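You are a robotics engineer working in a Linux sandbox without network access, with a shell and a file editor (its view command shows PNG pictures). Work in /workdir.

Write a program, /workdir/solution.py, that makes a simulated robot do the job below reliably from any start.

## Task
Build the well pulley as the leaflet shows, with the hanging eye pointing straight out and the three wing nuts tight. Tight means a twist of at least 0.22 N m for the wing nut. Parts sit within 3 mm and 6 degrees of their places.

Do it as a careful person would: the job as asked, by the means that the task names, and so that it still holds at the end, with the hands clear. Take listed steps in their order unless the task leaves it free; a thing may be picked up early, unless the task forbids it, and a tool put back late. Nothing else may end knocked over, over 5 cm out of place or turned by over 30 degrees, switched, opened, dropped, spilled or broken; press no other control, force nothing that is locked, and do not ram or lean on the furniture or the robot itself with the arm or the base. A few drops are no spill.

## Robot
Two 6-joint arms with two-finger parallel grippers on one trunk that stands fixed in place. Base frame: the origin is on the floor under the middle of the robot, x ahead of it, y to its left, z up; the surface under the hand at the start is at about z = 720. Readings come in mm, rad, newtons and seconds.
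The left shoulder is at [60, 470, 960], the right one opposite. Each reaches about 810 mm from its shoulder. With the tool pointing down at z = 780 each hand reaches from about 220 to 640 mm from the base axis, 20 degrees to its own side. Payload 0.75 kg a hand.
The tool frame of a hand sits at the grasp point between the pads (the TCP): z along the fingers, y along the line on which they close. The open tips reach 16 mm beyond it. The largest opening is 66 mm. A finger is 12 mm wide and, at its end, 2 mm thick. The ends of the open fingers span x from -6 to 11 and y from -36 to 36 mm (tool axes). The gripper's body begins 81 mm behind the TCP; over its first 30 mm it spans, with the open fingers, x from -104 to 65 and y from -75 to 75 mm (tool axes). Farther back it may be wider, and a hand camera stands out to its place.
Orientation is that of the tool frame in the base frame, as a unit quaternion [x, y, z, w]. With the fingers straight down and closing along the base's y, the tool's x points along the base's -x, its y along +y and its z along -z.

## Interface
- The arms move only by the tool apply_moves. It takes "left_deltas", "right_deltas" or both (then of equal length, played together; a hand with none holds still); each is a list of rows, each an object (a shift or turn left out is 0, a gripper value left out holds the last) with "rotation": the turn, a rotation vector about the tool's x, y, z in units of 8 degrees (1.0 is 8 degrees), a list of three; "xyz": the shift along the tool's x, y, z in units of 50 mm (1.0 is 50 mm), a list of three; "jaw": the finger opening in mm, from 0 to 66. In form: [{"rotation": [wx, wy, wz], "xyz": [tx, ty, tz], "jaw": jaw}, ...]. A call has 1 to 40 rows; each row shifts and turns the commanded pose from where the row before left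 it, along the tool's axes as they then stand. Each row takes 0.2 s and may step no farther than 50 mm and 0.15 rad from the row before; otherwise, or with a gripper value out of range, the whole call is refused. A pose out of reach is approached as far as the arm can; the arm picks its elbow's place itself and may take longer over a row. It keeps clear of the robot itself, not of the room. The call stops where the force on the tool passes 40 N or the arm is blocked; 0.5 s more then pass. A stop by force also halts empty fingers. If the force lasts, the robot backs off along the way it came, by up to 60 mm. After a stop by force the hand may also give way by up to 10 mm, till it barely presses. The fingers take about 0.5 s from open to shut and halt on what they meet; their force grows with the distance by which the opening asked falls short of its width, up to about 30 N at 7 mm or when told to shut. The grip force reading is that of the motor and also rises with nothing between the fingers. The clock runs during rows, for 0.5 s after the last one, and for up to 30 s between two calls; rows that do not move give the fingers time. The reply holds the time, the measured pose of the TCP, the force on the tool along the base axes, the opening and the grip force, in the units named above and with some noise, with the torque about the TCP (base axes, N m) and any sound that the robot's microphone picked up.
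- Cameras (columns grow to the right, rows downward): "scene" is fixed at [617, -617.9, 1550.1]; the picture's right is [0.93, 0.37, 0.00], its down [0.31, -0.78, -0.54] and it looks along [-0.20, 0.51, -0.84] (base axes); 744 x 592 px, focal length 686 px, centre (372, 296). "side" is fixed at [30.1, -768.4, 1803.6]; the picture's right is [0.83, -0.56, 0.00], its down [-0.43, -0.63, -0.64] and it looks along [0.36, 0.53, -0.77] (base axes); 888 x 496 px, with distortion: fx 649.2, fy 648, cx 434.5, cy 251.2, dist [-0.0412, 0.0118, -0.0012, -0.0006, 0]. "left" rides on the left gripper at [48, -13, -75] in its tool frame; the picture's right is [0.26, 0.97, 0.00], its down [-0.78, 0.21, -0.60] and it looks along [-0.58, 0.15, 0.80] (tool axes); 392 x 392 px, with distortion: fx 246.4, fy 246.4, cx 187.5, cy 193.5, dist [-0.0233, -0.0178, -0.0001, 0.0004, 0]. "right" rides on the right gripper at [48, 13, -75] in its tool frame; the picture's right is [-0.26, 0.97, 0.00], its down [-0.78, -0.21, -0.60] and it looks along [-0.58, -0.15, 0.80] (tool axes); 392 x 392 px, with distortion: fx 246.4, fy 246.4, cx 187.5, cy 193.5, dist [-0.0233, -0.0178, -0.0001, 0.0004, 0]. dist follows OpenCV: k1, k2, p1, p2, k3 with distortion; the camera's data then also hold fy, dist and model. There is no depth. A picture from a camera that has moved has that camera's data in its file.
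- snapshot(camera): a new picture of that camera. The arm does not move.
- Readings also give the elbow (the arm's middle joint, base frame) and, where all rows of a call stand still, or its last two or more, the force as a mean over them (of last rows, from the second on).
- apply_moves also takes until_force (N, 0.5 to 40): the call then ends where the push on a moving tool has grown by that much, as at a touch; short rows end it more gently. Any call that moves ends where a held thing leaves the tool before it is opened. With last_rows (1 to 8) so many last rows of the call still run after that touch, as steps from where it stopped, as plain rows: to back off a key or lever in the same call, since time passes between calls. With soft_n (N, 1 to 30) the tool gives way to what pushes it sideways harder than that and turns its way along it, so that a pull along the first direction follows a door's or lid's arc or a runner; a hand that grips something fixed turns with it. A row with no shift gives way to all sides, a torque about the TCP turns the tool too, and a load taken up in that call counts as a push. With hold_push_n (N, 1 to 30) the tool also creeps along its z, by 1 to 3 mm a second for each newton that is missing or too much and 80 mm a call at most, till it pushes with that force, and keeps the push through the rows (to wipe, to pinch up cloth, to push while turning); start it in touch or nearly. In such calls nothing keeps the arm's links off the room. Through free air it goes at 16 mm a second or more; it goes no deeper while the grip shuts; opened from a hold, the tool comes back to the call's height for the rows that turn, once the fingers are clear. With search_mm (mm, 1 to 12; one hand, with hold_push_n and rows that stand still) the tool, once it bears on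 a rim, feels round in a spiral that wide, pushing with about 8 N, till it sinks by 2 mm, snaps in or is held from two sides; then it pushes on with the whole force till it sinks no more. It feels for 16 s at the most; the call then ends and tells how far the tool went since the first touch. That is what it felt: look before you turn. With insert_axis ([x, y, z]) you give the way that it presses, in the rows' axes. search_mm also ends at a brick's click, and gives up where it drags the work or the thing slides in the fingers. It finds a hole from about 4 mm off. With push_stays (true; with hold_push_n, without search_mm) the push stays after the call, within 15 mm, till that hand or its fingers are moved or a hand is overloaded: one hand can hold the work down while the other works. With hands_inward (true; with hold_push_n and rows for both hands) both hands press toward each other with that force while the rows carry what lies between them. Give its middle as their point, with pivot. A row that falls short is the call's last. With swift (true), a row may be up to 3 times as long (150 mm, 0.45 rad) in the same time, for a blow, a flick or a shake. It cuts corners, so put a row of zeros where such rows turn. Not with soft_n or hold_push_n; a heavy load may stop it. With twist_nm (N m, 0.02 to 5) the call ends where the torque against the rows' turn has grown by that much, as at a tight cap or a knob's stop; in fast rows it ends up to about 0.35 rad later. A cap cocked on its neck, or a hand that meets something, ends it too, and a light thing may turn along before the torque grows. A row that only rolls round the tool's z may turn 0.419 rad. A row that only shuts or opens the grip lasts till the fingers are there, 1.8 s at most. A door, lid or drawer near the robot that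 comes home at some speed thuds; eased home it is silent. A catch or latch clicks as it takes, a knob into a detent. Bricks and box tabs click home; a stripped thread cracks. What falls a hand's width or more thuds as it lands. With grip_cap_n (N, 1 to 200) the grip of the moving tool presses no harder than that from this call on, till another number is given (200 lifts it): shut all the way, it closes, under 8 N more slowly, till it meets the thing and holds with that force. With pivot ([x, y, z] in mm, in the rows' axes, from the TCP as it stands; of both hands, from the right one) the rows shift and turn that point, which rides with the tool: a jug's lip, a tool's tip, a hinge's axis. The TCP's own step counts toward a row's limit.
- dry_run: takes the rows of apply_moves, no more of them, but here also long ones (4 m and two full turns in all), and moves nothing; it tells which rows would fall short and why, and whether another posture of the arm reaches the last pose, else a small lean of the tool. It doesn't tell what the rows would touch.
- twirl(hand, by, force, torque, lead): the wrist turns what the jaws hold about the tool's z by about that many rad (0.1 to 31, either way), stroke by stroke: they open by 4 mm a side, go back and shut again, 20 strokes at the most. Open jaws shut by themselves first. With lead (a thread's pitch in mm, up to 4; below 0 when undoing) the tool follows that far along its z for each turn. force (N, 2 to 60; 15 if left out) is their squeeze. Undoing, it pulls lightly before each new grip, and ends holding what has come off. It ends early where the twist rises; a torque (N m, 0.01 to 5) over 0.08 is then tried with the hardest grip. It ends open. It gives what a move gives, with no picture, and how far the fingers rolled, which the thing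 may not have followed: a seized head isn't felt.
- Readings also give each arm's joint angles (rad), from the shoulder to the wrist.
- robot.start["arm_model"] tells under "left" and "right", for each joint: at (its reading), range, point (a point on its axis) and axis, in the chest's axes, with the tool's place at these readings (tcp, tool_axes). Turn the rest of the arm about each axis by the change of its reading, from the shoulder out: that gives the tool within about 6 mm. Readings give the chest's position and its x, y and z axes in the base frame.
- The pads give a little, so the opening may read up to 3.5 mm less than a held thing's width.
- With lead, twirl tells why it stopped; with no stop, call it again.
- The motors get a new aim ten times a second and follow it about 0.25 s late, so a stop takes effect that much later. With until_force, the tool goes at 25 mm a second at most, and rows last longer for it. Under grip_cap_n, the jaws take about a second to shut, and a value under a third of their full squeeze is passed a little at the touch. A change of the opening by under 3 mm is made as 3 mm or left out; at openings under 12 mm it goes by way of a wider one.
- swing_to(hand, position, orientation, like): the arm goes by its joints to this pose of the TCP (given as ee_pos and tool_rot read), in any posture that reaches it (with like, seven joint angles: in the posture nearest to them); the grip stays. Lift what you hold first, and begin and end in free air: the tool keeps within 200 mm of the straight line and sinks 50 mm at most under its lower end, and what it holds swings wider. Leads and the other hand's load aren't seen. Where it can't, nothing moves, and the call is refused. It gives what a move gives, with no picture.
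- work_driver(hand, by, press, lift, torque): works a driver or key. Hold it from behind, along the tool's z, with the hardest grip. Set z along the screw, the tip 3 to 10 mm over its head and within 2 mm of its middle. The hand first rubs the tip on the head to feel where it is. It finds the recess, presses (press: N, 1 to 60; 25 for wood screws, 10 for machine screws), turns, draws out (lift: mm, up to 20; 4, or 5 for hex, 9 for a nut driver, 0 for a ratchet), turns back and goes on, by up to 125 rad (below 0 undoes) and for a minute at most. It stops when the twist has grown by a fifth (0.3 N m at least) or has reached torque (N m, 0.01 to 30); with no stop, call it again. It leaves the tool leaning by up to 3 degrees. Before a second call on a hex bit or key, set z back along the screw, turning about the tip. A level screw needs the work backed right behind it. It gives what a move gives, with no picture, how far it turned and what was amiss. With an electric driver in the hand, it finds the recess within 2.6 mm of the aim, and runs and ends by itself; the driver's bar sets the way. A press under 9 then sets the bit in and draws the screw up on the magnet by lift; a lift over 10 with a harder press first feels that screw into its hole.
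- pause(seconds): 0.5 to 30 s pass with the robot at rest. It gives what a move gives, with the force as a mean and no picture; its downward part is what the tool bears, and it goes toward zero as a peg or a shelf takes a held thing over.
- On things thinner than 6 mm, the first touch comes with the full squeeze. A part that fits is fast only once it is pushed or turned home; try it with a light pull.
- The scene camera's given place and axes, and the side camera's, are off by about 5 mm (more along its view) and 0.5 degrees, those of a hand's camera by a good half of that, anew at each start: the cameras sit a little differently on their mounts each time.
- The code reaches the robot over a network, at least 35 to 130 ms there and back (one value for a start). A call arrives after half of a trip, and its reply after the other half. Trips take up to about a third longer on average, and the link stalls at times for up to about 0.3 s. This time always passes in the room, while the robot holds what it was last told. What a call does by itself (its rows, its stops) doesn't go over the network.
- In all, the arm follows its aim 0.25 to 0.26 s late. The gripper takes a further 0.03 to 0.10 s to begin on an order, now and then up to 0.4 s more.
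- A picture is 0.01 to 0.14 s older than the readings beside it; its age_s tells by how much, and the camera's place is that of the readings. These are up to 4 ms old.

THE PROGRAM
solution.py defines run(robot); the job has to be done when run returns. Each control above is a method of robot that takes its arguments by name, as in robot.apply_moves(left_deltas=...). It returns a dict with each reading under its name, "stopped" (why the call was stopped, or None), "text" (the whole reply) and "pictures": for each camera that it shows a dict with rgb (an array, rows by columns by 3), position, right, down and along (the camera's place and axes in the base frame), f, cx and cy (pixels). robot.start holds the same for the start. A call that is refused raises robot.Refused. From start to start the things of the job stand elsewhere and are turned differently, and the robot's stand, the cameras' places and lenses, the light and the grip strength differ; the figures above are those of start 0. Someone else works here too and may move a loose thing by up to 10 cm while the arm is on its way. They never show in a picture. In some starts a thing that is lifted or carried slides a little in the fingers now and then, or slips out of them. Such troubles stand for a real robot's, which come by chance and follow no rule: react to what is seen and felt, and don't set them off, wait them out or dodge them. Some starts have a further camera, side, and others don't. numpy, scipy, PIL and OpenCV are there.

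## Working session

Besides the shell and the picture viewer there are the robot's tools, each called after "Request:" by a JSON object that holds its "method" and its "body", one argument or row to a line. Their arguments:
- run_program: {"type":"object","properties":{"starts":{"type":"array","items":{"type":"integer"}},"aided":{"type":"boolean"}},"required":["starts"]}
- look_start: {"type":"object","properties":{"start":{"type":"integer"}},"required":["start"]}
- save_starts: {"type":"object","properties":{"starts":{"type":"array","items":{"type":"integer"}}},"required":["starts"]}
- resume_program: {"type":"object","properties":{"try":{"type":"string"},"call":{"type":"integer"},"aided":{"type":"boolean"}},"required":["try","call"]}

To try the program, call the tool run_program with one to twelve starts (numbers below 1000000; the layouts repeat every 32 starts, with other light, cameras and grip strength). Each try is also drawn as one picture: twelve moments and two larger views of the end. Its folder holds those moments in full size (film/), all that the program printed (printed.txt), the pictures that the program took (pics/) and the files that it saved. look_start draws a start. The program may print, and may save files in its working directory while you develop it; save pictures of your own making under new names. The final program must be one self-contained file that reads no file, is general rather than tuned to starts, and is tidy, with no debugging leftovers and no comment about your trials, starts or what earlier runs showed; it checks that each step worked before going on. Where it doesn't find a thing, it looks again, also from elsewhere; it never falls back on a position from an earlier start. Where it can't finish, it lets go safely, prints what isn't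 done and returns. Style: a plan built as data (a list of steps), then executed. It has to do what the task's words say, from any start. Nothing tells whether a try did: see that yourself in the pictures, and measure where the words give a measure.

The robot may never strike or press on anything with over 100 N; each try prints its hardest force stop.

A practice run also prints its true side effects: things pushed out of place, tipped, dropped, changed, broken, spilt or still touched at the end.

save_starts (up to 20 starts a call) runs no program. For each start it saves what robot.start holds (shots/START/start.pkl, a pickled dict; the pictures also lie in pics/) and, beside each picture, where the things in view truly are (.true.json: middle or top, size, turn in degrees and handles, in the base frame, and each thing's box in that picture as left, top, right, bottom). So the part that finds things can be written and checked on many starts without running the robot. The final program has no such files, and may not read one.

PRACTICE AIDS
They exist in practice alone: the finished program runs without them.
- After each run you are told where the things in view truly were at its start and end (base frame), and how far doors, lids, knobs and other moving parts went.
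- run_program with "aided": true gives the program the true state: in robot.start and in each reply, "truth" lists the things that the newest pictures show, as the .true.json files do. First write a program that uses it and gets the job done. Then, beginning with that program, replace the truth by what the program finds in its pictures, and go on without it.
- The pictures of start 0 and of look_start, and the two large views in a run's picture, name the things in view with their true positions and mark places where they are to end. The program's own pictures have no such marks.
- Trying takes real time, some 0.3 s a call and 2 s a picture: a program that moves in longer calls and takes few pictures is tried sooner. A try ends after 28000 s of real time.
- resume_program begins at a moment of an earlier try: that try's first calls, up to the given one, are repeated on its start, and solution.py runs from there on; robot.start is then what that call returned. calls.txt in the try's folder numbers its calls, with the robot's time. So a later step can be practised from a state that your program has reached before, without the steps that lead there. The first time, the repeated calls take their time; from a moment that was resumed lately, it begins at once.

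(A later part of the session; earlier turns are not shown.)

```bash
cd /workdir; cat src/p8_handling.py src/p9b_screwing.py src/p9c_plan.py
```

```text
# ------------------------------------------------------------------------------------------------------ handling

SLIDE = vec(3, 0.3, 3, 0.03, 0.25, 0.05)     # how far a held thing may have slid in the fingers
SHOVE = vec(1, 1, 0, 0, 0, 0.014)            # a small push of a thing over the table
ASTRAY = vec(2, 2, 2, 0.1, 0.1, 0.1)         # the doubt about a thing that has yet to be looked for


class Handler(Scout):
    """Takes things and sets them down."""

    def lower(self, hand, goal, point, step=2.0, slack=(0.25, 1.0, 0.8 * DEG)):
        """Lowers a point of the tool to its place at goal, till it is there, bears on something or goes astray.

        Returns how far above its place the point has stayed.
        """
        def height():
            return (hand.tool.out(point) - goal.out(point))[2]

        def stray():
            return vec(norm((hand.tool.out(point) - goal.out(point))[:2]), norm(rotvec(goal.R @ hand.tool.R.T)))

        forces, push, allowed = [], 0.0, stray() + (5, 6 * DEG)
        for _ in range(80):
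            before = height()
            if before < 0.6 or np.any(stray() > allowed):
                break
            wanted = min(step, before) + push
            self.follow(hand, [hand.correction(goal.shifted(Z * (before - wanted)), point, slack)], free=False)
            moved = before - height()
            if moved > 0.4 * min(step, before):
                forces.append(hand.force[2])
                if not push:
                    hand.learn(hand.sent, moved)
                push = 0.5 * push if moved < step else 0.0
            elif push > 12 or (push > 1 and hand.force[2] > max(np.median(forces or [4]), 2) + 4):
                break
            else:
                push += 1.6
        return height()

    def reach_for(self, hand, thing, tool, opening, depth, sink=0.0):
        """Brings the open fingers from above to a pose that tool() gives anew after each picture of a thing.

        Depth is how far the thing stands up between the fingers; they may sink a little more to meet the ground.
        """
        def above(height):
            goal = tool()
            return goal.shifted(unit(Z - goal.R[:, 1] * goal.R[2, 1]) * height)

        def watch():
            watched = thing.holder or thing
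            if self.refit([self.view(hand)], watched, np.outer((0, 2, 5), SHOVE)) < watched.least_support + 0.03:
                self.shunned.append(tool())
                raise Trouble(f"the {thing.kind} is not where it was seen")

        self.travel(hand, above(max(depth, 10) + 22), opening)
        watch()
        self.straight(hand, above(depth + 5), 8)
        watch()
        self.settle(hand, above(depth + 4), PAD, (0.8, 2), 3)
        if self.lower(hand, above(0), PAD, 3.0) > 3:
            self.shunned.append(tool())
            raise Trouble(f"the fingers met something on their way to the {thing.kind}")
        self.settle(hand, above(0), PAD, (0.9, 1.2), 3, free=False)
        if sink:
            self.lower(hand, above(-sink), PAD, 1.5)
        if hand.force[2] > 3:
            self.relax(hand)
        self.look(hand)

    def jostle(self, point):
        """Allows for the board at a point to have slid under the fingers, with what lies on it."""
        def over(board, place):
            return board.shape.distance(board.pose.into(vec(*place[:2], TABLE + 4)[None]))[0] < 15

        for board in (self.parts_board, self.wheel_board):
            if over(board, point):
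                self.tracker.doubt(board, 1.5 * SHOVE, [thing for thing in self.tracker.known() if thing.kind in LOOKS
                                                        and thing.holder is None and over(board, thing.pose.p)])

    def take(self, thing, plan, lift=45):
        hand, grip = plan.hand, plan.grip
        thing.pose = thing.origin = thing.pose @ plan.like

        def tool():
            return (thing.pose @ grip.tool).shifted(Z * plan.rise)

        depth = thing.pose.out(thing.shape.corners)[:, 2].max() - tool().out(Z * 16)[2]
        self.reach_for(hand, thing, tool, grip.openings[1], depth, min(plan.rise, 1.2))
        self.set_jaw(hand, 0)
        self.jostle(thing.pose.p)
        if abs(hand.width + 1 - grip.width) > 3.5:
            self.shunned.append(tool())
            width = hand.width
            self.set_jaw(hand, grip.openings[1])
            raise Trouble(f"the fingers shut to {width} mm on the {thing.kind}")
        held = hand.tool.inv() @ thing.pose
        middle = held.out(grip.tool.out(PAD))
        held = held.turned(swing(held.R @ grip.tool.R[:, 1], Y), middle).shifted(-Y * middle[1])
        self.tracker.put(thing, held, (0.7, 0.4, 0.7, 0.015, 0.04, 0.015), hand)
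        hand.gripped = hand.width
        hand.unsettle()
        self.rise(hand, lift)
        self.check_hold(hand, thing)

    def still_holds(self, hand):
        return hand.width > max(hand.gripped - 5, 2)

    def check_hold(self, hand, thing):
        """Looks at a held thing, which may have slid in the fingers or out of them."""
        if not self.still_holds(hand):
            raise Trouble(f"the {thing.kind} has slipped out of the fingers")
        self.tracker.doubt(thing, (0.3, 0.05, 0.3, 0.003, 0.015, 0.003))
        if thing is not self.base:
            self.tracker.doubt(self.base, 0.4 * SHOVE)
        view = self.view(hand)
        if self.refit([view], thing, np.outer((0, 1, 2.5), SLIDE), 0.8) < thing.least_support + 0.03:
            raise Trouble(f"the {thing.kind} has turned in the fingers")
        return view

    def held_grip(self, hand, thing):
        return Grip(thing.pose.inv(), hand.gripped + 1)

    def let_go(self, hand, thing):
        self.tracker.put(thing, self.where(thing), (1.5, 1.5, 1, 0.02, 0.02, 0.03))
        self.set_jaw(hand, min(hand.gripped + 1 + SPARE, 66))
        self.jostle(thing.pose.p)
        hand.unsettle()

    def set_down(self, hand, thing, goals, lift=40):
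        leave = plan_leaving(hand, self.room(), self.held_grip(hand, thing), goals)
        if leave is None:
            raise Trouble(f"the hand finds no place for the {thing.kind} as it holds it")

        def tool(height):
            return goals.poses[leave.index].shifted(Z * height) @ thing.pose.inv()

        self.travel(hand, tool(lift))
        self.check_hold(hand, thing)
        self.straight(hand, tool(8), 6)
        self.settle(hand, tool(7), thing.pose.out(thing.shape.centre), (2, 2), 2)
        self.lower(hand, tool(-2), thing.pose.out(thing.shape.centre))
        self.relax(hand)
        self.let_go(hand, thing)
        self.rise(hand, 45)

    def drag_clear(self, thing):
        """Presses the fingertips on a thing that no grip can take, and drags it toward free and level ground."""
        room, points, centre = self.room(thing), thing.pose.out(thing.shape.cloud), thing.pose.out(thing.shape.centre)
        about = np.array([way * r for way in SPINS.R[:, 0] for r in (0.5 * thing.shape.radius, thing.shape.radius + 10)])

        def blocked(way):
            return max((room.height(points + way * far) - points[:, 2]).max() for far in (8, 16, 24))

        def hindrance(way):
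            return max(blocked(way), 1.5) + np.abs(room.height(centre + 25 * way + about) - points[:, 2].min()).mean()

        way, hand = min(SPINS.R[:, 0], key=hindrance), self.nearer_hand(centre)
        top = points[np.argmax(points[:, 2] - 0.5 * norm((points - centre)[:, :2], axis=1))]
        tools = Pose(top - OUTLOOKS @ TIP, OUTLOOKS)
        reach = cheapest(hand.strain(tools) + room.misgivings(tools),
                         lambda index: (room.crowding(tools[index].shifted(Z * 2), [0]), 0), patience=60)
        if reach and blocked(way) < 3:
            touch = thing.pose.inv() @ tools[reach.index]
            self.reach_for(hand, thing, lambda: thing.pose @ touch, 0, 3)
            self.lower(hand, hand.tool.shifted(-Z * 6), PAD, 1.5)
            self.straight(hand, hand.tool.shifted(25 * way - 2 * Z), 4, free=False)
            self.jostle(centre)
            self.tracker.put(thing, thing.pose.shifted(18 * way), ASTRAY)
            self.rise(hand, 45)

    def nearer_hand(self, point):
        return min(self.hands.values(), key=lambda hand: norm(point - hand.shoulder))

    def plan(self, thing, goals, limit=12.0):
        return plan_transfer(self.hands.values(), self.room(thing), thing.kind, thing.pose, goals, limit)

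    def spots_for(self, thing):
        """Some free places on the mat and the boards."""
        grounds = [(ground.shape, ground.pose) for ground in (self.mat, self.parts_board, self.wheel_board)]
        spots = free_spots(self.room(thing), grounds, max(thing.shape.radius, 24))
        if thing is not self.base and len(spots):
            spots = spots[self.base.shape.distance(self.base.pose.into(spots)) > 55]
        return spots[::1 + len(spots) // 45]

    def put_away(self, hand, thing):
        """Sets a held thing down on a free place, or else where it came from."""
        tilts = {0: 0, 88: 1.5, 117: 2} if thing.kind == "nut" else {0: 0, 90: 0} if thing.shape.radius < 30 else {0: 0}
        back = Goals(thing.origin @ likes(thing.kind), np.zeros(len(likes(thing.kind).p)), 6)
        for goals in (goals_at(self.spots_for(thing), thing.kind, tilts), back):
            if plan_leaving(hand, self.room(), self.held_grip(hand, thing), goals):
                return self.set_down(hand, thing, goals)
        place = thing.origin.out(thing.shape.centre) - self.where(thing).out(thing.shape.centre)
        goal = hand.tool.shifted(place)
        self.travel(hand, goal.shifted(Z * 45))
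        self.lower(hand, goal, PAD, 3.0)
        self.let_go(hand, thing)

    def recover(self):
        """Brings both hands into free air, empty."""
        for hand in self.hands.values():
            thing = self.held(hand)
            if thing and not self.still_holds(hand):
                self.lose(thing)
            if not self.held(hand) and hand.grip_force > 5:
                self.set_jaw(hand, min(hand.width + SPARE, 66))
            if hand.tool.p[2] < TABLE + 100 and self.held(hand) is not self.base:
                self.rise(hand, max(TABLE + 110 - hand.tool.p[2], 30))
            if self.held(hand):
                self.put_away(hand, thing)

    def give_up_holds(self):
        """Lowers what the hands still hold on to whatever is under it, and lets it go."""
        for hand in self.hands.values():
            thing = self.held(hand)
            if thing:
                with suppress(Trouble):
                    self.lower(hand, hand.tool.shifted(Z * (TABLE - hand.tool.p[2])), PAD, 4.0)
                self.let_go(hand, thing)
                self.rise(hand, 45)


# ----------------------------------------------------------------------------------------------------- screwing

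THREAD = 1.25 / (2 * np.pi)     # mm for each rad
STROKE_END, LAG = 1.95, 0.78    # the wrist's roll at the end of a stroke, and how far the wings then trail the fingers
SPANNER, CLEAR = 23, 54         # openings at which the fingers drive the wings, and pass round them
TIGHT, ENOUGH = 0.44, 0.35      # N m as read, which is the 0.22 asked for, the wrist's friction and a margin


class Builder(Stacker):
    """Runs the wing nuts down and tightens them."""

    def __init__(self, robot):
        super().__init__(robot)
        self.twists = {}

    def roll(self, hand, to, jaw, pace=0.4, **options):
        """Sets the fingers and rolls the wrist alone. False if the roll is stopped."""
        rows, aim = [{"jaw": float(jaw)}], hand.aim
        for angle in np.linspace(aim[5], to, int(abs(to - aim[5]) / pace) + 2)[1:]:
            rows += hand.rows_for([np.r_[aim[:5], angle]])
        hand.way[5] = np.sign(to - aim[5])
        try:
            self.send(hand, rows[:40], **options)
        except Trouble:
            return False
        return True

    def watch_nut(self, hand, seat, moved=1.0):
        nut = self.seated[seat]
        self.tracker.doubt(nut, (0.05, 0.05, 0.1, 0.001, 0.001, 0.15))
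        if self.refit([self.view(hand)], self.base, np.outer((0.5 * moved, 2 * moved), SHOVE)) < 0.33:
            raise Trouble("the pulley is not where it was seen")

    def run_down(self, hand, seat):
        """Drives a nut round with the fingers beside its wings, half a turn a stroke, till it meets the strap."""
        nut, point, stops = self.seated[seat], Z * 12, 0

        def tool(yaw, roll):
            return upright_tool(hand, self.stud(seat, np.clip(nut.pose.p[2] + 14, 58, 64)), yaw, point, roll)

        self.reach_for(hand, nut, lambda: tool(self.where(nut).yaw, -1.2), CLEAR, 18)
        for _ in range(22):
            # The joints would creep on toward aims that still lead them.
            if hand.way[:3].any():
                self.relax(hand, 0)
            near = nut.pose.p[2] < seat.height + 1.7
            wings = hand.q[5] - wrap(self.where(nut).yaw - hand.tool.yaw, np.pi)
            free = self.roll(hand, STROKE_END, SPANNER, 0.12 if near else 0.4, twist_nm=0.1)
            stops = 0 if free else stops + 1
            turned = max(hand.q[5] - LAG - wings, 0)
            nut.pose = nut.pose.turned(rot(-Z * turned)).shifted(-Z * THREAD * turned)
            spare = self.base.pose.into(hand.tool.out(Z * 16))[2] - CLEAR / 2 * np.sin(hand.tool.tilt) - seat.height
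            if spare < 2:
                self.rise(hand, 3.5 - spare)
                self.relax(hand, 0)
            self.roll(hand, STROKE_END - np.pi - LAG if free else hand.q[5] - LAG, CLEAR)
            self.watch_nut(hand, seat, 1 if free else 6)
            if stops and nut.pose.p[2] < seat.height + 2 * min(stops, 2):
                return self.rise(hand, 25)
            if stops == 3:
                break
            self.settle(hand, tool(hand.tool.yaw if free else self.where(nut).yaw, hand.q[5] if free else -1.2), point, (1.3, 2), 3)
        raise Trouble("the nut does not run down")

    def wrench(self, hand, seat):
        """Grips a nut by its hub, presses the pulley on the mat, and turns against the wings. Returns the twist."""
        nut = self.seated[seat]

        def tool():
            halfway = upright_tool(hand, self.stud(seat, seat.height + 9.3), self.where(nut).yaw - 0.65, PAD, 0)
            return halfway.turned(rot(Z * 0.35), self.stud(seat))

        def strain(goal):
            """Adds a step toward a pose to what the arm strives for already."""
            aim = np.clip(hand.aim + hand.solve(goal) - hand.solve(hand.tool), hand.LOW - 0.04, hand.HIGH + 0.025)
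            self.send(hand, hand.rows_for([aim]) + [{}] * 2)

        def slipping():
            """Where the twist rises no more, the pulley is turning on the mat."""
            return len(twists) > 8 and 0.33 < np.mean(twists[-3:]) < np.mean(twists[-8:-5])

        self.reach_for(hand, nut, tool, 27, 16)
        self.set_jaw(hand, 0)
        if not 12 < hand.width < 22:
            raise Trouble(f"the fingers shut to {hand.width} mm on the nut's hub")
        start, twists = hand.tool, [0.0, 0.0]
        for _ in range(11):
            strain(hand.tool.shifted(-Z * 3))
            if hand.force[2] > 17 or hand.tool.p[2] < start.p[2] - 2.5:
                break
        while len(twists) < 42 and np.mean(twists[-2:]) < TIGHT and not slipping():
            goal = hand.tool.turned(rot(-Z * (0.06 if twists[-1] < 0.3 else 0.04)), self.stud(seat))
            if not hand.reaches(hand.solve(goal)):
                break
            strain(goal.shifted(-Z * 1.5 * (hand.force[2] < 10)))
            twists.append(-hand.torque @ hand.tool.axis)
        nut.pose = nut.pose.turned(rot(Z * min(rotvec(hand.tool.R @ start.R.T)[2] + 0.35, 0)))
        self.relax(hand, 0)
        self.set_jaw(hand, 30)
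        self.rise(hand, 40)
        self.watch_nut(hand, seat, 6)
        return np.convolve(twists, (0.5, 0.5)).max()

    def tighten(self, seat):
        hand, nut = self.nearer_hand(self.stud(seat)), self.seated[seat]
        self.run_down(hand, seat)
        self.twists[seat] = self.wrench(hand, seat)
        if self.twists[seat] < ENOUGH:
            raise Trouble(f"the nut took only {self.twists[seat]:.2f} N m")
        if not any(self.measure(seat, each) and nut.pose.p[2] < seat.height + 3 for each in (hand, None)):
            raise Trouble("the nut is not seen down on the strap")

    def check_pulley(self):
        """Looks at the whole pulley and measures each part against its seat."""
        self.look_at([self.stud(seat, 25) for seat in NUTS], 170)
        for seat, thing in self.seated.items():
            turned = max(thing.pose.tilt, abs(thing.pose.yaw) * (seat is EYE))
            if norm(thing.pose.p - seat.pose().p) > 3 or turned > 6 * DEG:
                raise Trouble(f"the {seat.kind} is {norm(thing.pose.p - seat.pose().p):.1f} mm and {turned / DEG:.0f} degrees off")

    def withdraw(self):
        for hand in self.hands.values():
            self.park(hand)


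# ------------------------------------------------------------------------------------------------------ the plan

@dataclass(frozen=True)
class Step:
    """One step of the job: its aim, and the builder's methods that reach and check it, with their arguments."""
    aim: str
    methods: tuple
    arguments: tuple = ()

    def do(self, builder):
        for method in self.methods:
            getattr(builder, method)(*self.arguments)


PLAN = [
    Step("find the kit", ("survey",)),
    Step("lay the studded strap on the mat", ("lay_out",)),
    Step("put a washer on the middle stud", ("fit",), (LOW_WASHER,)),
    Step("put the bush on the middle stud", ("fit",), (BUSH,)),
    Step("put the wheel on the bush", ("fit",), (WHEEL,)),
    Step("put the second washer on the middle stud", ("fit",), (HIGH_WASHER,)),
    Step("put the sleeve on one end stud", ("fit",), (SLEEVE,)),
    Step("put the eye on the other end stud", ("fit",), (EYE,)),
    Step("put the drilled strap on the studs", ("fit",), (TOP_STRAP,)),
    Step("bring the drilled strap right down", ("bed_strap",)),
    Step("point the eye straight out", ("aim_eye",)),
    Step("tighten a wing nut over the eye", ("fit", "tighten"), (NUTS[0],)),
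    Step("tighten a wing nut over the wheel", ("fit", "tighten"), (NUTS[1],)),
    Step("tighten a wing nut over the sleeve", ("fit", "tighten"), (NUTS[2],)),
    Step("check the pulley", ("check_pulley",)),
]
TRIES = 7


def succeeds(*actions):
    """Runs some actions; says what went wrong, if anything did."""
    try:
        for action in actions:
            action()
    except Exception as trouble:
        print(f"  {trouble}")
        return False
    return True


def carry_out(step, builder):
    for attempt in range(TRIES):
        if succeeds(*[builder.look_again] * (attempt > 0), lambda: step.do(builder)):
            return True
        if not any(succeeds(builder.recover) for _ in range(3)):
            succeeds(builder.give_up_holds)
    return False


def run(robot):
    builder = Builder(robot)
    left = list(PLAN)
    while left and carry_out(left[0], builder):
        print(f"Done: {left.pop(0).aim}.")
    any(succeeds(builder.withdraw) for _ in range(3))
    if left:
        print("Not done: " + "; ".join(step.aim for step in left) + ".")
```

```bash
cd /workdir; cat src/p9a_building.py
```

```text
# ------------------------------------------------------------------------------------------------------ building

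@dataclass(frozen=True)
class Seat:
    """Where a part belongs, in the studded strap's axes: along it, and over its foot."""
    kind: str
    along: float
    height: float

    def pose(self, height=None, yaw=0.0):
        return flat((self.along, 0, self.height if height is None else height), yaw)

    @property
    def reached(self):
        """The height to which the part slips by itself; a nut stops where its thread bears."""
        return STUD_TOP - 4 if self.kind == "nut" else self.height


LOW_WASHER, BUSH, WHEEL, HIGH_WASHER = Seat("washer", 0, 4), Seat("bush", 0, 8), Seat("wheel", 0, 8), Seat("washer", 0, 35)
SLEEVE, EYE, TOP_STRAP = Seat("sleeve", -PITCH, 4), Seat("eye", PITCH, 4), Seat("drilled strap", 0, 39)
NUTS = [Seat("nut", along, 43) for along in (PITCH, 0, -PITCH)]
SLANTS = {"nut": (12, 24, 30), "bush": (8,), "sleeve": (8,)}     # degrees from which a part that can lie rights itself
SEATED = vec(0.4, 0.4, 0.4, 0.01, 0.01, 0.03)     # the doubt about a part on a stud
HOPS = [level(2.4 * i) * radius for i, radius in enumerate((0, 0, 0.7, 0.7, 0.7, 1.3, 1.3, 1.3, 1.3, 2, 2, 2, 2))]


def stands(thing):
    return (thing.pose.axis[2] if thing.kind == "nut" else abs(thing.pose.axis[2])) > 0.8


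class Stacker(Handler):
    """Puts the parts on the studs."""

    def __init__(self, robot):
        super().__init__(robot)
        self.seated = {}

    def stud(self, seat, height=STUD_TOP):
        return self.base.pose.out(seat.pose(height).p)

    # The studded strap

    def building_costs(self, poses):
        """How awkward it is to build with the studded strap at each of some poses; infinite where it has no room."""
        studs = np.array([seat.pose(STUD_TOP).p for seat in NUTS]) @ poses.R.transpose(0, 2, 1) + poses.p[:, None]
        left, right = (least_tilts(hand, studs) / DEG for hand in self.hands.values())
        pulley = np.vstack([self.base.shape.cloud[::5]] + [seat.pose().out(SHAPES[seat.kind].cloud[::5]) for seat in (WHEEL, EYE)])
        points = pulley @ poses.R.transpose(0, 2, 1) + poses.p[:, None]
        free = np.all([(points[..., 2] - self.room(self.base).height(points + level(a) * 8)).min(1) > -1.5
                       for a in np.arange(4) * np.pi / 2], 0)
        turned = np.abs(np.arctan2(poses.R[:, 0, 0], -poses.R[:, 1, 0])) / DEG
        # The right hand brings the small parts; the left one has to bring the large ones to the middle.
        bringing = 0.3 * right.max(1) + 0.2 * left[:, 1] + 2 * np.maximum(left[:, 1] - 30, 0)
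        return np.where(free, np.minimum(left, right).max(1) + bringing + 0.1 * turned, np.inf)

    def lay_out(self):
        """Sees that the studded strap lies flat on the mat, where both hands reach its studs."""
        places = [flat((x, y, 5), turn * DEG) for x in range(-48, 49, 8) for y in range(-58, 11, 17) for turn in range(-18, 19, 6)]
        places = stack([place for place in places if np.all(np.abs(place.out(np.outer((-PITCH, PITCH), X))[:, :2]) < (125, 60))])
        for _ in range(3):
            self.locate(self.base)
            poses = self.mat.pose @ places
            costs = self.building_costs(poses)
            if self.on_mat(self.base.pose) and self.building_costs(self.base.pose[None])[0] <= costs.min() + 8:
                return
            goals = Goals(poses, (costs - costs.min()) / 4, 1.5)
            plan = self.plan(self.base, goals)
            if plan is None:
                raise Trouble("no grip takes the studded strap to the mat")
            self.take(self.base, plan, 12)
            self.set_down(plan.hand, self.base, goals, 12)
        raise Trouble("the studded strap does not stay where it is laid")

    # Bringing a part to its stud

    def seat_goals(self, seat):
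        spins = {"eye": SPINS[:1], "drilled strap": SPINS[::12]}.get(seat.kind, SPINS)
        fall = {"washer": 8, "bush": 32, "sleeve": 34, "nut": 0}.get(seat.kind, 3)
        poses = self.base.pose @ seat.pose(seat.reached) @ spins
        return Goals(poses, np.zeros(len(spins.p)), fall)

    def rearrange(self, thing, seat, lying):
        """Moves a part to a free place from which it is easier to fit, upright if one grip can do that well.

        False if no grip moves it.
        """
        hands, spots = self.hands.values(), self.spots_for(thing)
        reach = np.min([least_tilts(hand, spots) ** 2 + least_tilts(hand, self.stud(seat)) ** 2 for hand in hands], 0)
        # A part that is let go at a slant rights itself.
        slants = {0: 0} | {sign * tilt: tilt / 20 for tilt in SLANTS.get(thing.kind, ()) for sign in (1, -1)}
        upright = goals_at(spots, thing.kind, slants)
        upright.costs += np.repeat(2 * reach, len(slants) * len(SPINS.p))
        goals, plan = upright, self.plan(thing, upright, 16.0)
        if lying and (plan is None or plan.cost > 5):
            turned = goals_at(spots, thing.kind, {117: 2.0, 88: 2.5} if thing.kind == "nut" else {90: 2.0})
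            turned.costs += onward_costs(hands, self.room(thing), thing.kind, turned.poses, upright)
            better = self.plan(thing, turned, plan.cost if plan else 22.0)
            goals, plan = (turned, better) if better else (goals, plan)
        if plan:
            self.take(thing, plan)
            self.set_down(plan.hand, thing, goals)
        return plan is not None

    def choose(self, seat):
        """The loose part to fit next. One that is missing or close to the pulley may be in the way, and comes first."""
        def rank(thing):
            in_the_way = thing.pose is None or self.base.shape.distance(self.base.pose.into(thing.pose.p[None]))[0] < 45
            return thing.tries + (-2.5 if in_the_way else thing.pose.tilt / 4)

        thing = min((thing for thing in self.all(seat.kind) if thing.holder is None), key=rank)
        thing.tries += 1
        return thing

    def fetch(self, thing, seat):
        """Takes a loose part so that it can go on to its stud; returns the hand."""
        for moves in range(4):
            lying = thing.kind in SLANTS and not stands(thing)
            plan = self.plan(thing, self.seat_goals(seat), 2.5 + moves if lying else 7 + 5 * moves)
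            if plan or moves == 3 or not self.rearrange(thing, seat, lying):
                break
            self.locate(thing)
        plan = plan or self.plan(thing, self.seat_goals(seat), 16.0)
        if plan is None:
            self.drag_clear(thing)
            raise Trouble(f"no grip takes the {thing.kind} to its stud")
        self.take(thing, plan)
        return plan.hand

    def put_on(self, hand, thing, seat):
        """Lowers a held part over its stud, and lets it go at its seat or as near to it as the hand can come."""
        leave = plan_leaving(hand, self.room(), self.held_grip(hand, thing), self.seat_goals(seat))
        if leave is None:
            raise Trouble(f"the hand cannot bring the {thing.kind} to its stud as it holds it")

        def tool(height):
            goal = self.seat_goals(seat).poses[leave.index]
            return Pose(self.stud(seat, height), goal.R) @ thing.pose.inv()

        def foot():
            return self.base.pose.into(self.where(thing).p) - X * seat.along

        def watch():
            view = self.check_hold(hand, thing)
            if self.support(self.base) < 0.33 and self.refit([view], self.base, np.outer((2, 5), SHOVE)) < 0.4:
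                raise Trouble("the studded strap is not where it was seen")

        def enter(gate, hops):
            for aside in hops:
                watch()
                self.settle(hand, tool(gate + 2.5).shifted(aside), thing.pose.p, (0.55, 1.2), 7)
                short = self.lower(hand, tool(gate - 6).shifted(aside), thing.pose.p, 2.5, slack)
                watch()
                if foot()[2] < gate - 2.4 and norm(foot()[:2]) < 4:
                    return True
                if short > 3 and seat is not TOP_STRAP and norm(foot()[:2]) < 4:
                    self.tracker.touch(thing, self.base, self.joints(), gate - 0.2)
                self.rise(hand, 3.5 + max(gate + 2.5 - foot()[2], 2))
            return False

        def slide(height):
            """Lowers the part along the stud, which guides it; the hand turns no more."""
            self.lower(hand, hand.tool.shifted(self.stud(seat, height) - self.where(thing).p), thing.pose.p, 3.5, slack)

        slack = (0.25, 1.0, (0.3 if seat is TOP_STRAP else 0.8) * DEG)
        self.travel(hand, tool(STUD_TOP + 22))
        watch()
        self.straight(hand, tool(STUD_TOP + 8), 6)
        if not enter(STUD_TOP, HOPS):
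            raise Trouble(f"the {thing.kind} does not go on to its stud")
        if seat is WHEEL:
            slide(HIGH_WASHER.height + 5)
            enter(HIGH_WASHER.height, HOPS[1:5])
        # A part that has swivelled in the fingers would jam on the stud, but slides down once it is let go.
        if seat.kind != "nut" and (self.where(thing).tilt < 7 * DEG or thing.shape.radius > 30):
            slide(seat.height + leave.rise)
        height = foot()[2]
        if seat is TOP_STRAP:
            self.shake(hand)
        self.let_go(hand, thing)
        self.expect_on(thing, seat)
        self.rise(hand, STUD_TOP + 28 - height)

    def shake(self, hand):
        """Shakes the drilled strap between loose fingers, so that it drops off the shoulders under the threads."""
        star = np.repeat([sign * level(angle)[:2] for angle in vec(0, 90, 45, 135) * DEG for sign in (1, -1)] + [(0, 0)], 3, 0)
        self.relax(hand, 0)
        self.set_jaw(hand, 48)
        self.send(hand, hand.rows_for([hand.aim + vec(0.65 * u, 0, 0, 0, 1.5 * v, 0) * DEG for u, v in star]))
        self.tracker.doubt(self.base, 2 * SHOVE)

    def expect_on(self, thing, seat):
        self.tracker.put(thing, seat.pose(seat.reached, (self.base.pose.inv() @ self.where(thing)).yaw), SEATED, self.base)
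        self.seated[seat] = thing

    # Checking and correcting what is on the studs

    def look_again(self):
        """Makes sure where the studded strap is, with what is on it."""
        if self.base.pose is not None:
            views = self.look_at([self.base.pose.p + Z * 25] * 2, 210, self.base)
            if self.refit(views, self.base, np.outer((2, 6, 12), SHOVE), 0.7) > 0.5:
                return
        if WHEEL in self.seated:
            self.find_by_wheel()
        elif self.mat.pose is not None:
            self.locate(self.base)

    def find_by_wheel(self):
        """Finds the studded strap under the wheel, and how it is turned about that."""
        last = self.base.pose
        views = self.look_over(last.p, self.base)
        wheel = self.search(views, last.p - 130, last.p + 130, 1.5, self.base).sightings("wheel", 3, [5 + WHEEL.height])[0]
        place = np.r_[wheel.pose.out(SHAPES["wheel"].centre)[:2], last.p[2]]
        scenes = [(view, [(SHAPES["wheel"], wheel.pose)]) for view in views]
        pose = max((flat(place, last.yaw + turn * DEG) for turn in range(-70, 71, 2)),
                   key=lambda each: edge_share(scenes, self.base.shape, each))
        self.tracker.put(self.base, pose, (1, 1, 1, 0.01, 0.01, 0.02), seen_by=views[-1])
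        if self.refit(views[-2:], self.base, np.outer((1, 4), SHOVE), 0.7) < 0.5:
            self.base.pose = last
            raise Trouble("the pulley is nowhere to be seen")

    def measure(self, seat, hand=None):
        """Finds how high on its stud a part is and how it is turned, in a picture from a hand or in two new ones.

        False if the pictures do not show it there.
        """
        def evidence(height, yaw):
            return edge_share(scenes, thing.shape, self.base.pose @ seat.pose(height, yaw))

        thing = self.seated[seat]
        self.tracker.doubt(self.base, 1.5 * SHOVE)
        point = self.where(thing).out(thing.shape.centre)
        views = [self.look(hand, self.others(thing))] if hand else self.look_at([point] * 2, 130 + thing.shape.radius, thing)
        scenes = [(view, self.tracker.hiders(view, thing)) for view in views]
        height = expected = float(np.clip(thing.pose.p[2], seat.height, seat.reached))
        covered = TOP_STRAP in self.seated and seat.height < TOP_STRAP.height
        heights = [seat.height] if covered else [expected, *np.arange(seat.height, STUD_TOP + 1.5)]
        yaw, turns = thing.pose.yaw, {"eye": range(-90, 91, 2), "wheel": range(-45, 45, 4), "nut": range(-90, 90, 5)}.get(seat.kind)
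        for _ in range(2 if turns else 1):
            yaw += DEG * max(turns or [0], key=lambda turn: evidence(height, yaw + turn * DEG) * (1 + 0.2 / (1 + (turn / 12) ** 2)))
            height = max(heights, key=lambda each: evidence(each, yaw) * (1.25 if each == expected else 1))
        self.tracker.put(thing, seat.pose(height, yaw), SEATED, self.base)
        self.tracker.update(views, [thing])
        return thing.support > 0.36

    def press_home(self, seat):
        """Presses a part down its stud with the fingertips."""
        thing, hand = self.seated[seat], self.nearer_hand(self.stud(seat))
        length = thing.shape.corners[:, 2].max()
        top = max(thing.pose.p[2] + length, STUD_TOP) + 12
        tool = upright_tool(hand, self.stud(seat, top), self.base.pose.yaw, TIP, 0)
        self.travel(hand, tool, 22 if seat is WHEEL else 11)
        self.look(hand)
        for aside in HOPS[1:5]:
            goal = Pose(self.stud(seat, seat.height + length - 1) + aside - tool.R @ TIP, tool.R)
            if self.lower(hand, goal, Z * 16, 3.0) < 2.5:
                break
        self.rise(hand, top + 15 - seat.height - length)

    def foot_on_stud(self, thing, seat):
        """The height of the foot of a part that has been found on its stud; None if it is elsewhere."""
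        half = thing.shape.corners[:, 2].max() / 2
        x, y, z = self.base.pose.into(thing.pose.out(Z * half))
        return z - half if stands(thing) and np.hypot(x - seat.along, y) < 3 and z - half < STUD_TOP - 2 else None

    def bring(self, thing, seat):
        """Takes a part to its stud and lets it go there; returns the hand."""
        hand = self.fetch(thing, seat)
        try:
            self.put_on(hand, thing, seat)
        except Trouble:
            # A part that has slipped right over its stud is first looked for there.
            if not self.still_holds(hand) and norm((self.where(thing).p - self.stud(seat))[:2]) < 5:
                self.tracker.put(thing, self.base.pose @ seat.pose(seat.reached), ASTRAY)
            raise
        return hand

    def fit(self, seat):
        """Puts a part on its stud, and sees that it has gone down to its seat."""
        hand, highest = None, seat.reached + 2.2
        if seat not in self.seated:
            thing = self.choose(seat)
            self.locate(thing)
            foot = self.foot_on_stud(thing, seat)
            if foot is None:
                hand = self.bring(thing, seat)
            else:
                self.expect_on(thing, seat)
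                if foot < highest:
                    return
        thing = self.seated[seat]
        if hand and self.measure(seat, hand) and thing.pose.p[2] < highest:
            return
        for _ in range(3):
            if not self.measure(seat):
                break
            if thing.pose.p[2] < highest:
                return
            self.press_home(seat)
        del self.seated[seat]
        self.tracker.put(thing, self.where(thing), ASTRAY)
        raise Trouble(f"the {thing.kind} is not seen on its seat")

    def bed_strap(self):
        """Sees that both ends of the drilled strap have come right down, and shakes it again till they have."""
        strap = self.seated[TOP_STRAP]
        for shakes in range(4):
            views = self.look_at([self.stud(TOP_STRAP, 40)] * 2, 180, strap)
            self.tracker.doubt(strap, (0.7, 0.7, 1.5, 0.01, 0.012, 0.01))
            self.tracker.update(views)
            if strap.pose.out(np.outer((-PITCH, PITCH), X))[:, 2].max() < TOP_STRAP.height + 1.5 + 0.25 * shakes:
                return
            hand = self.nearer_hand(self.stud(TOP_STRAP))
            self.reach_for(hand, strap, lambda: upright_tool(hand, self.stud(TOP_STRAP, 42), self.base.pose.yaw, PAD, 0), 60, 20)
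            self.shake(hand)
            self.set_jaw(hand, 60)
            self.rise(hand, 45)
        raise Trouble("the drilled strap stays on the shoulders of the studs")

    def aim_eye(self):
        """Turns the eye straight out, by closing the fingers on its ring where that should be."""
        eye = self.seated[EYE]
        for pinches in range(12):
            if not self.measure(EYE):
                raise Trouble("the eye is not seen on its seat")
            if abs(eye.pose.yaw) < min(1.5 + 1.2 * pinches, 4) * DEG:
                return
            yaw = eye.pose.yaw - np.clip(eye.pose.yaw, -9 * DEG, 9 * DEG)
            hand = self.nearer_hand(self.stud(EYE))

            def tool():
                ring = self.base.pose @ EYE.pose(yaw=yaw)
                return upright_tool(hand, ring.out(vec(EYE_REACH, 0, 17.5)), ring.yaw, PAD, 0)

            self.reach_for(hand, eye, tool, 66, 30)
            self.set_jaw(hand, 41)
            self.set_jaw(hand, 60)
            self.rise(hand, 50)
            eye.pose = EYE.pose(eye.pose.p[2], yaw)
        raise Trouble("the eye does not stay straight")
```

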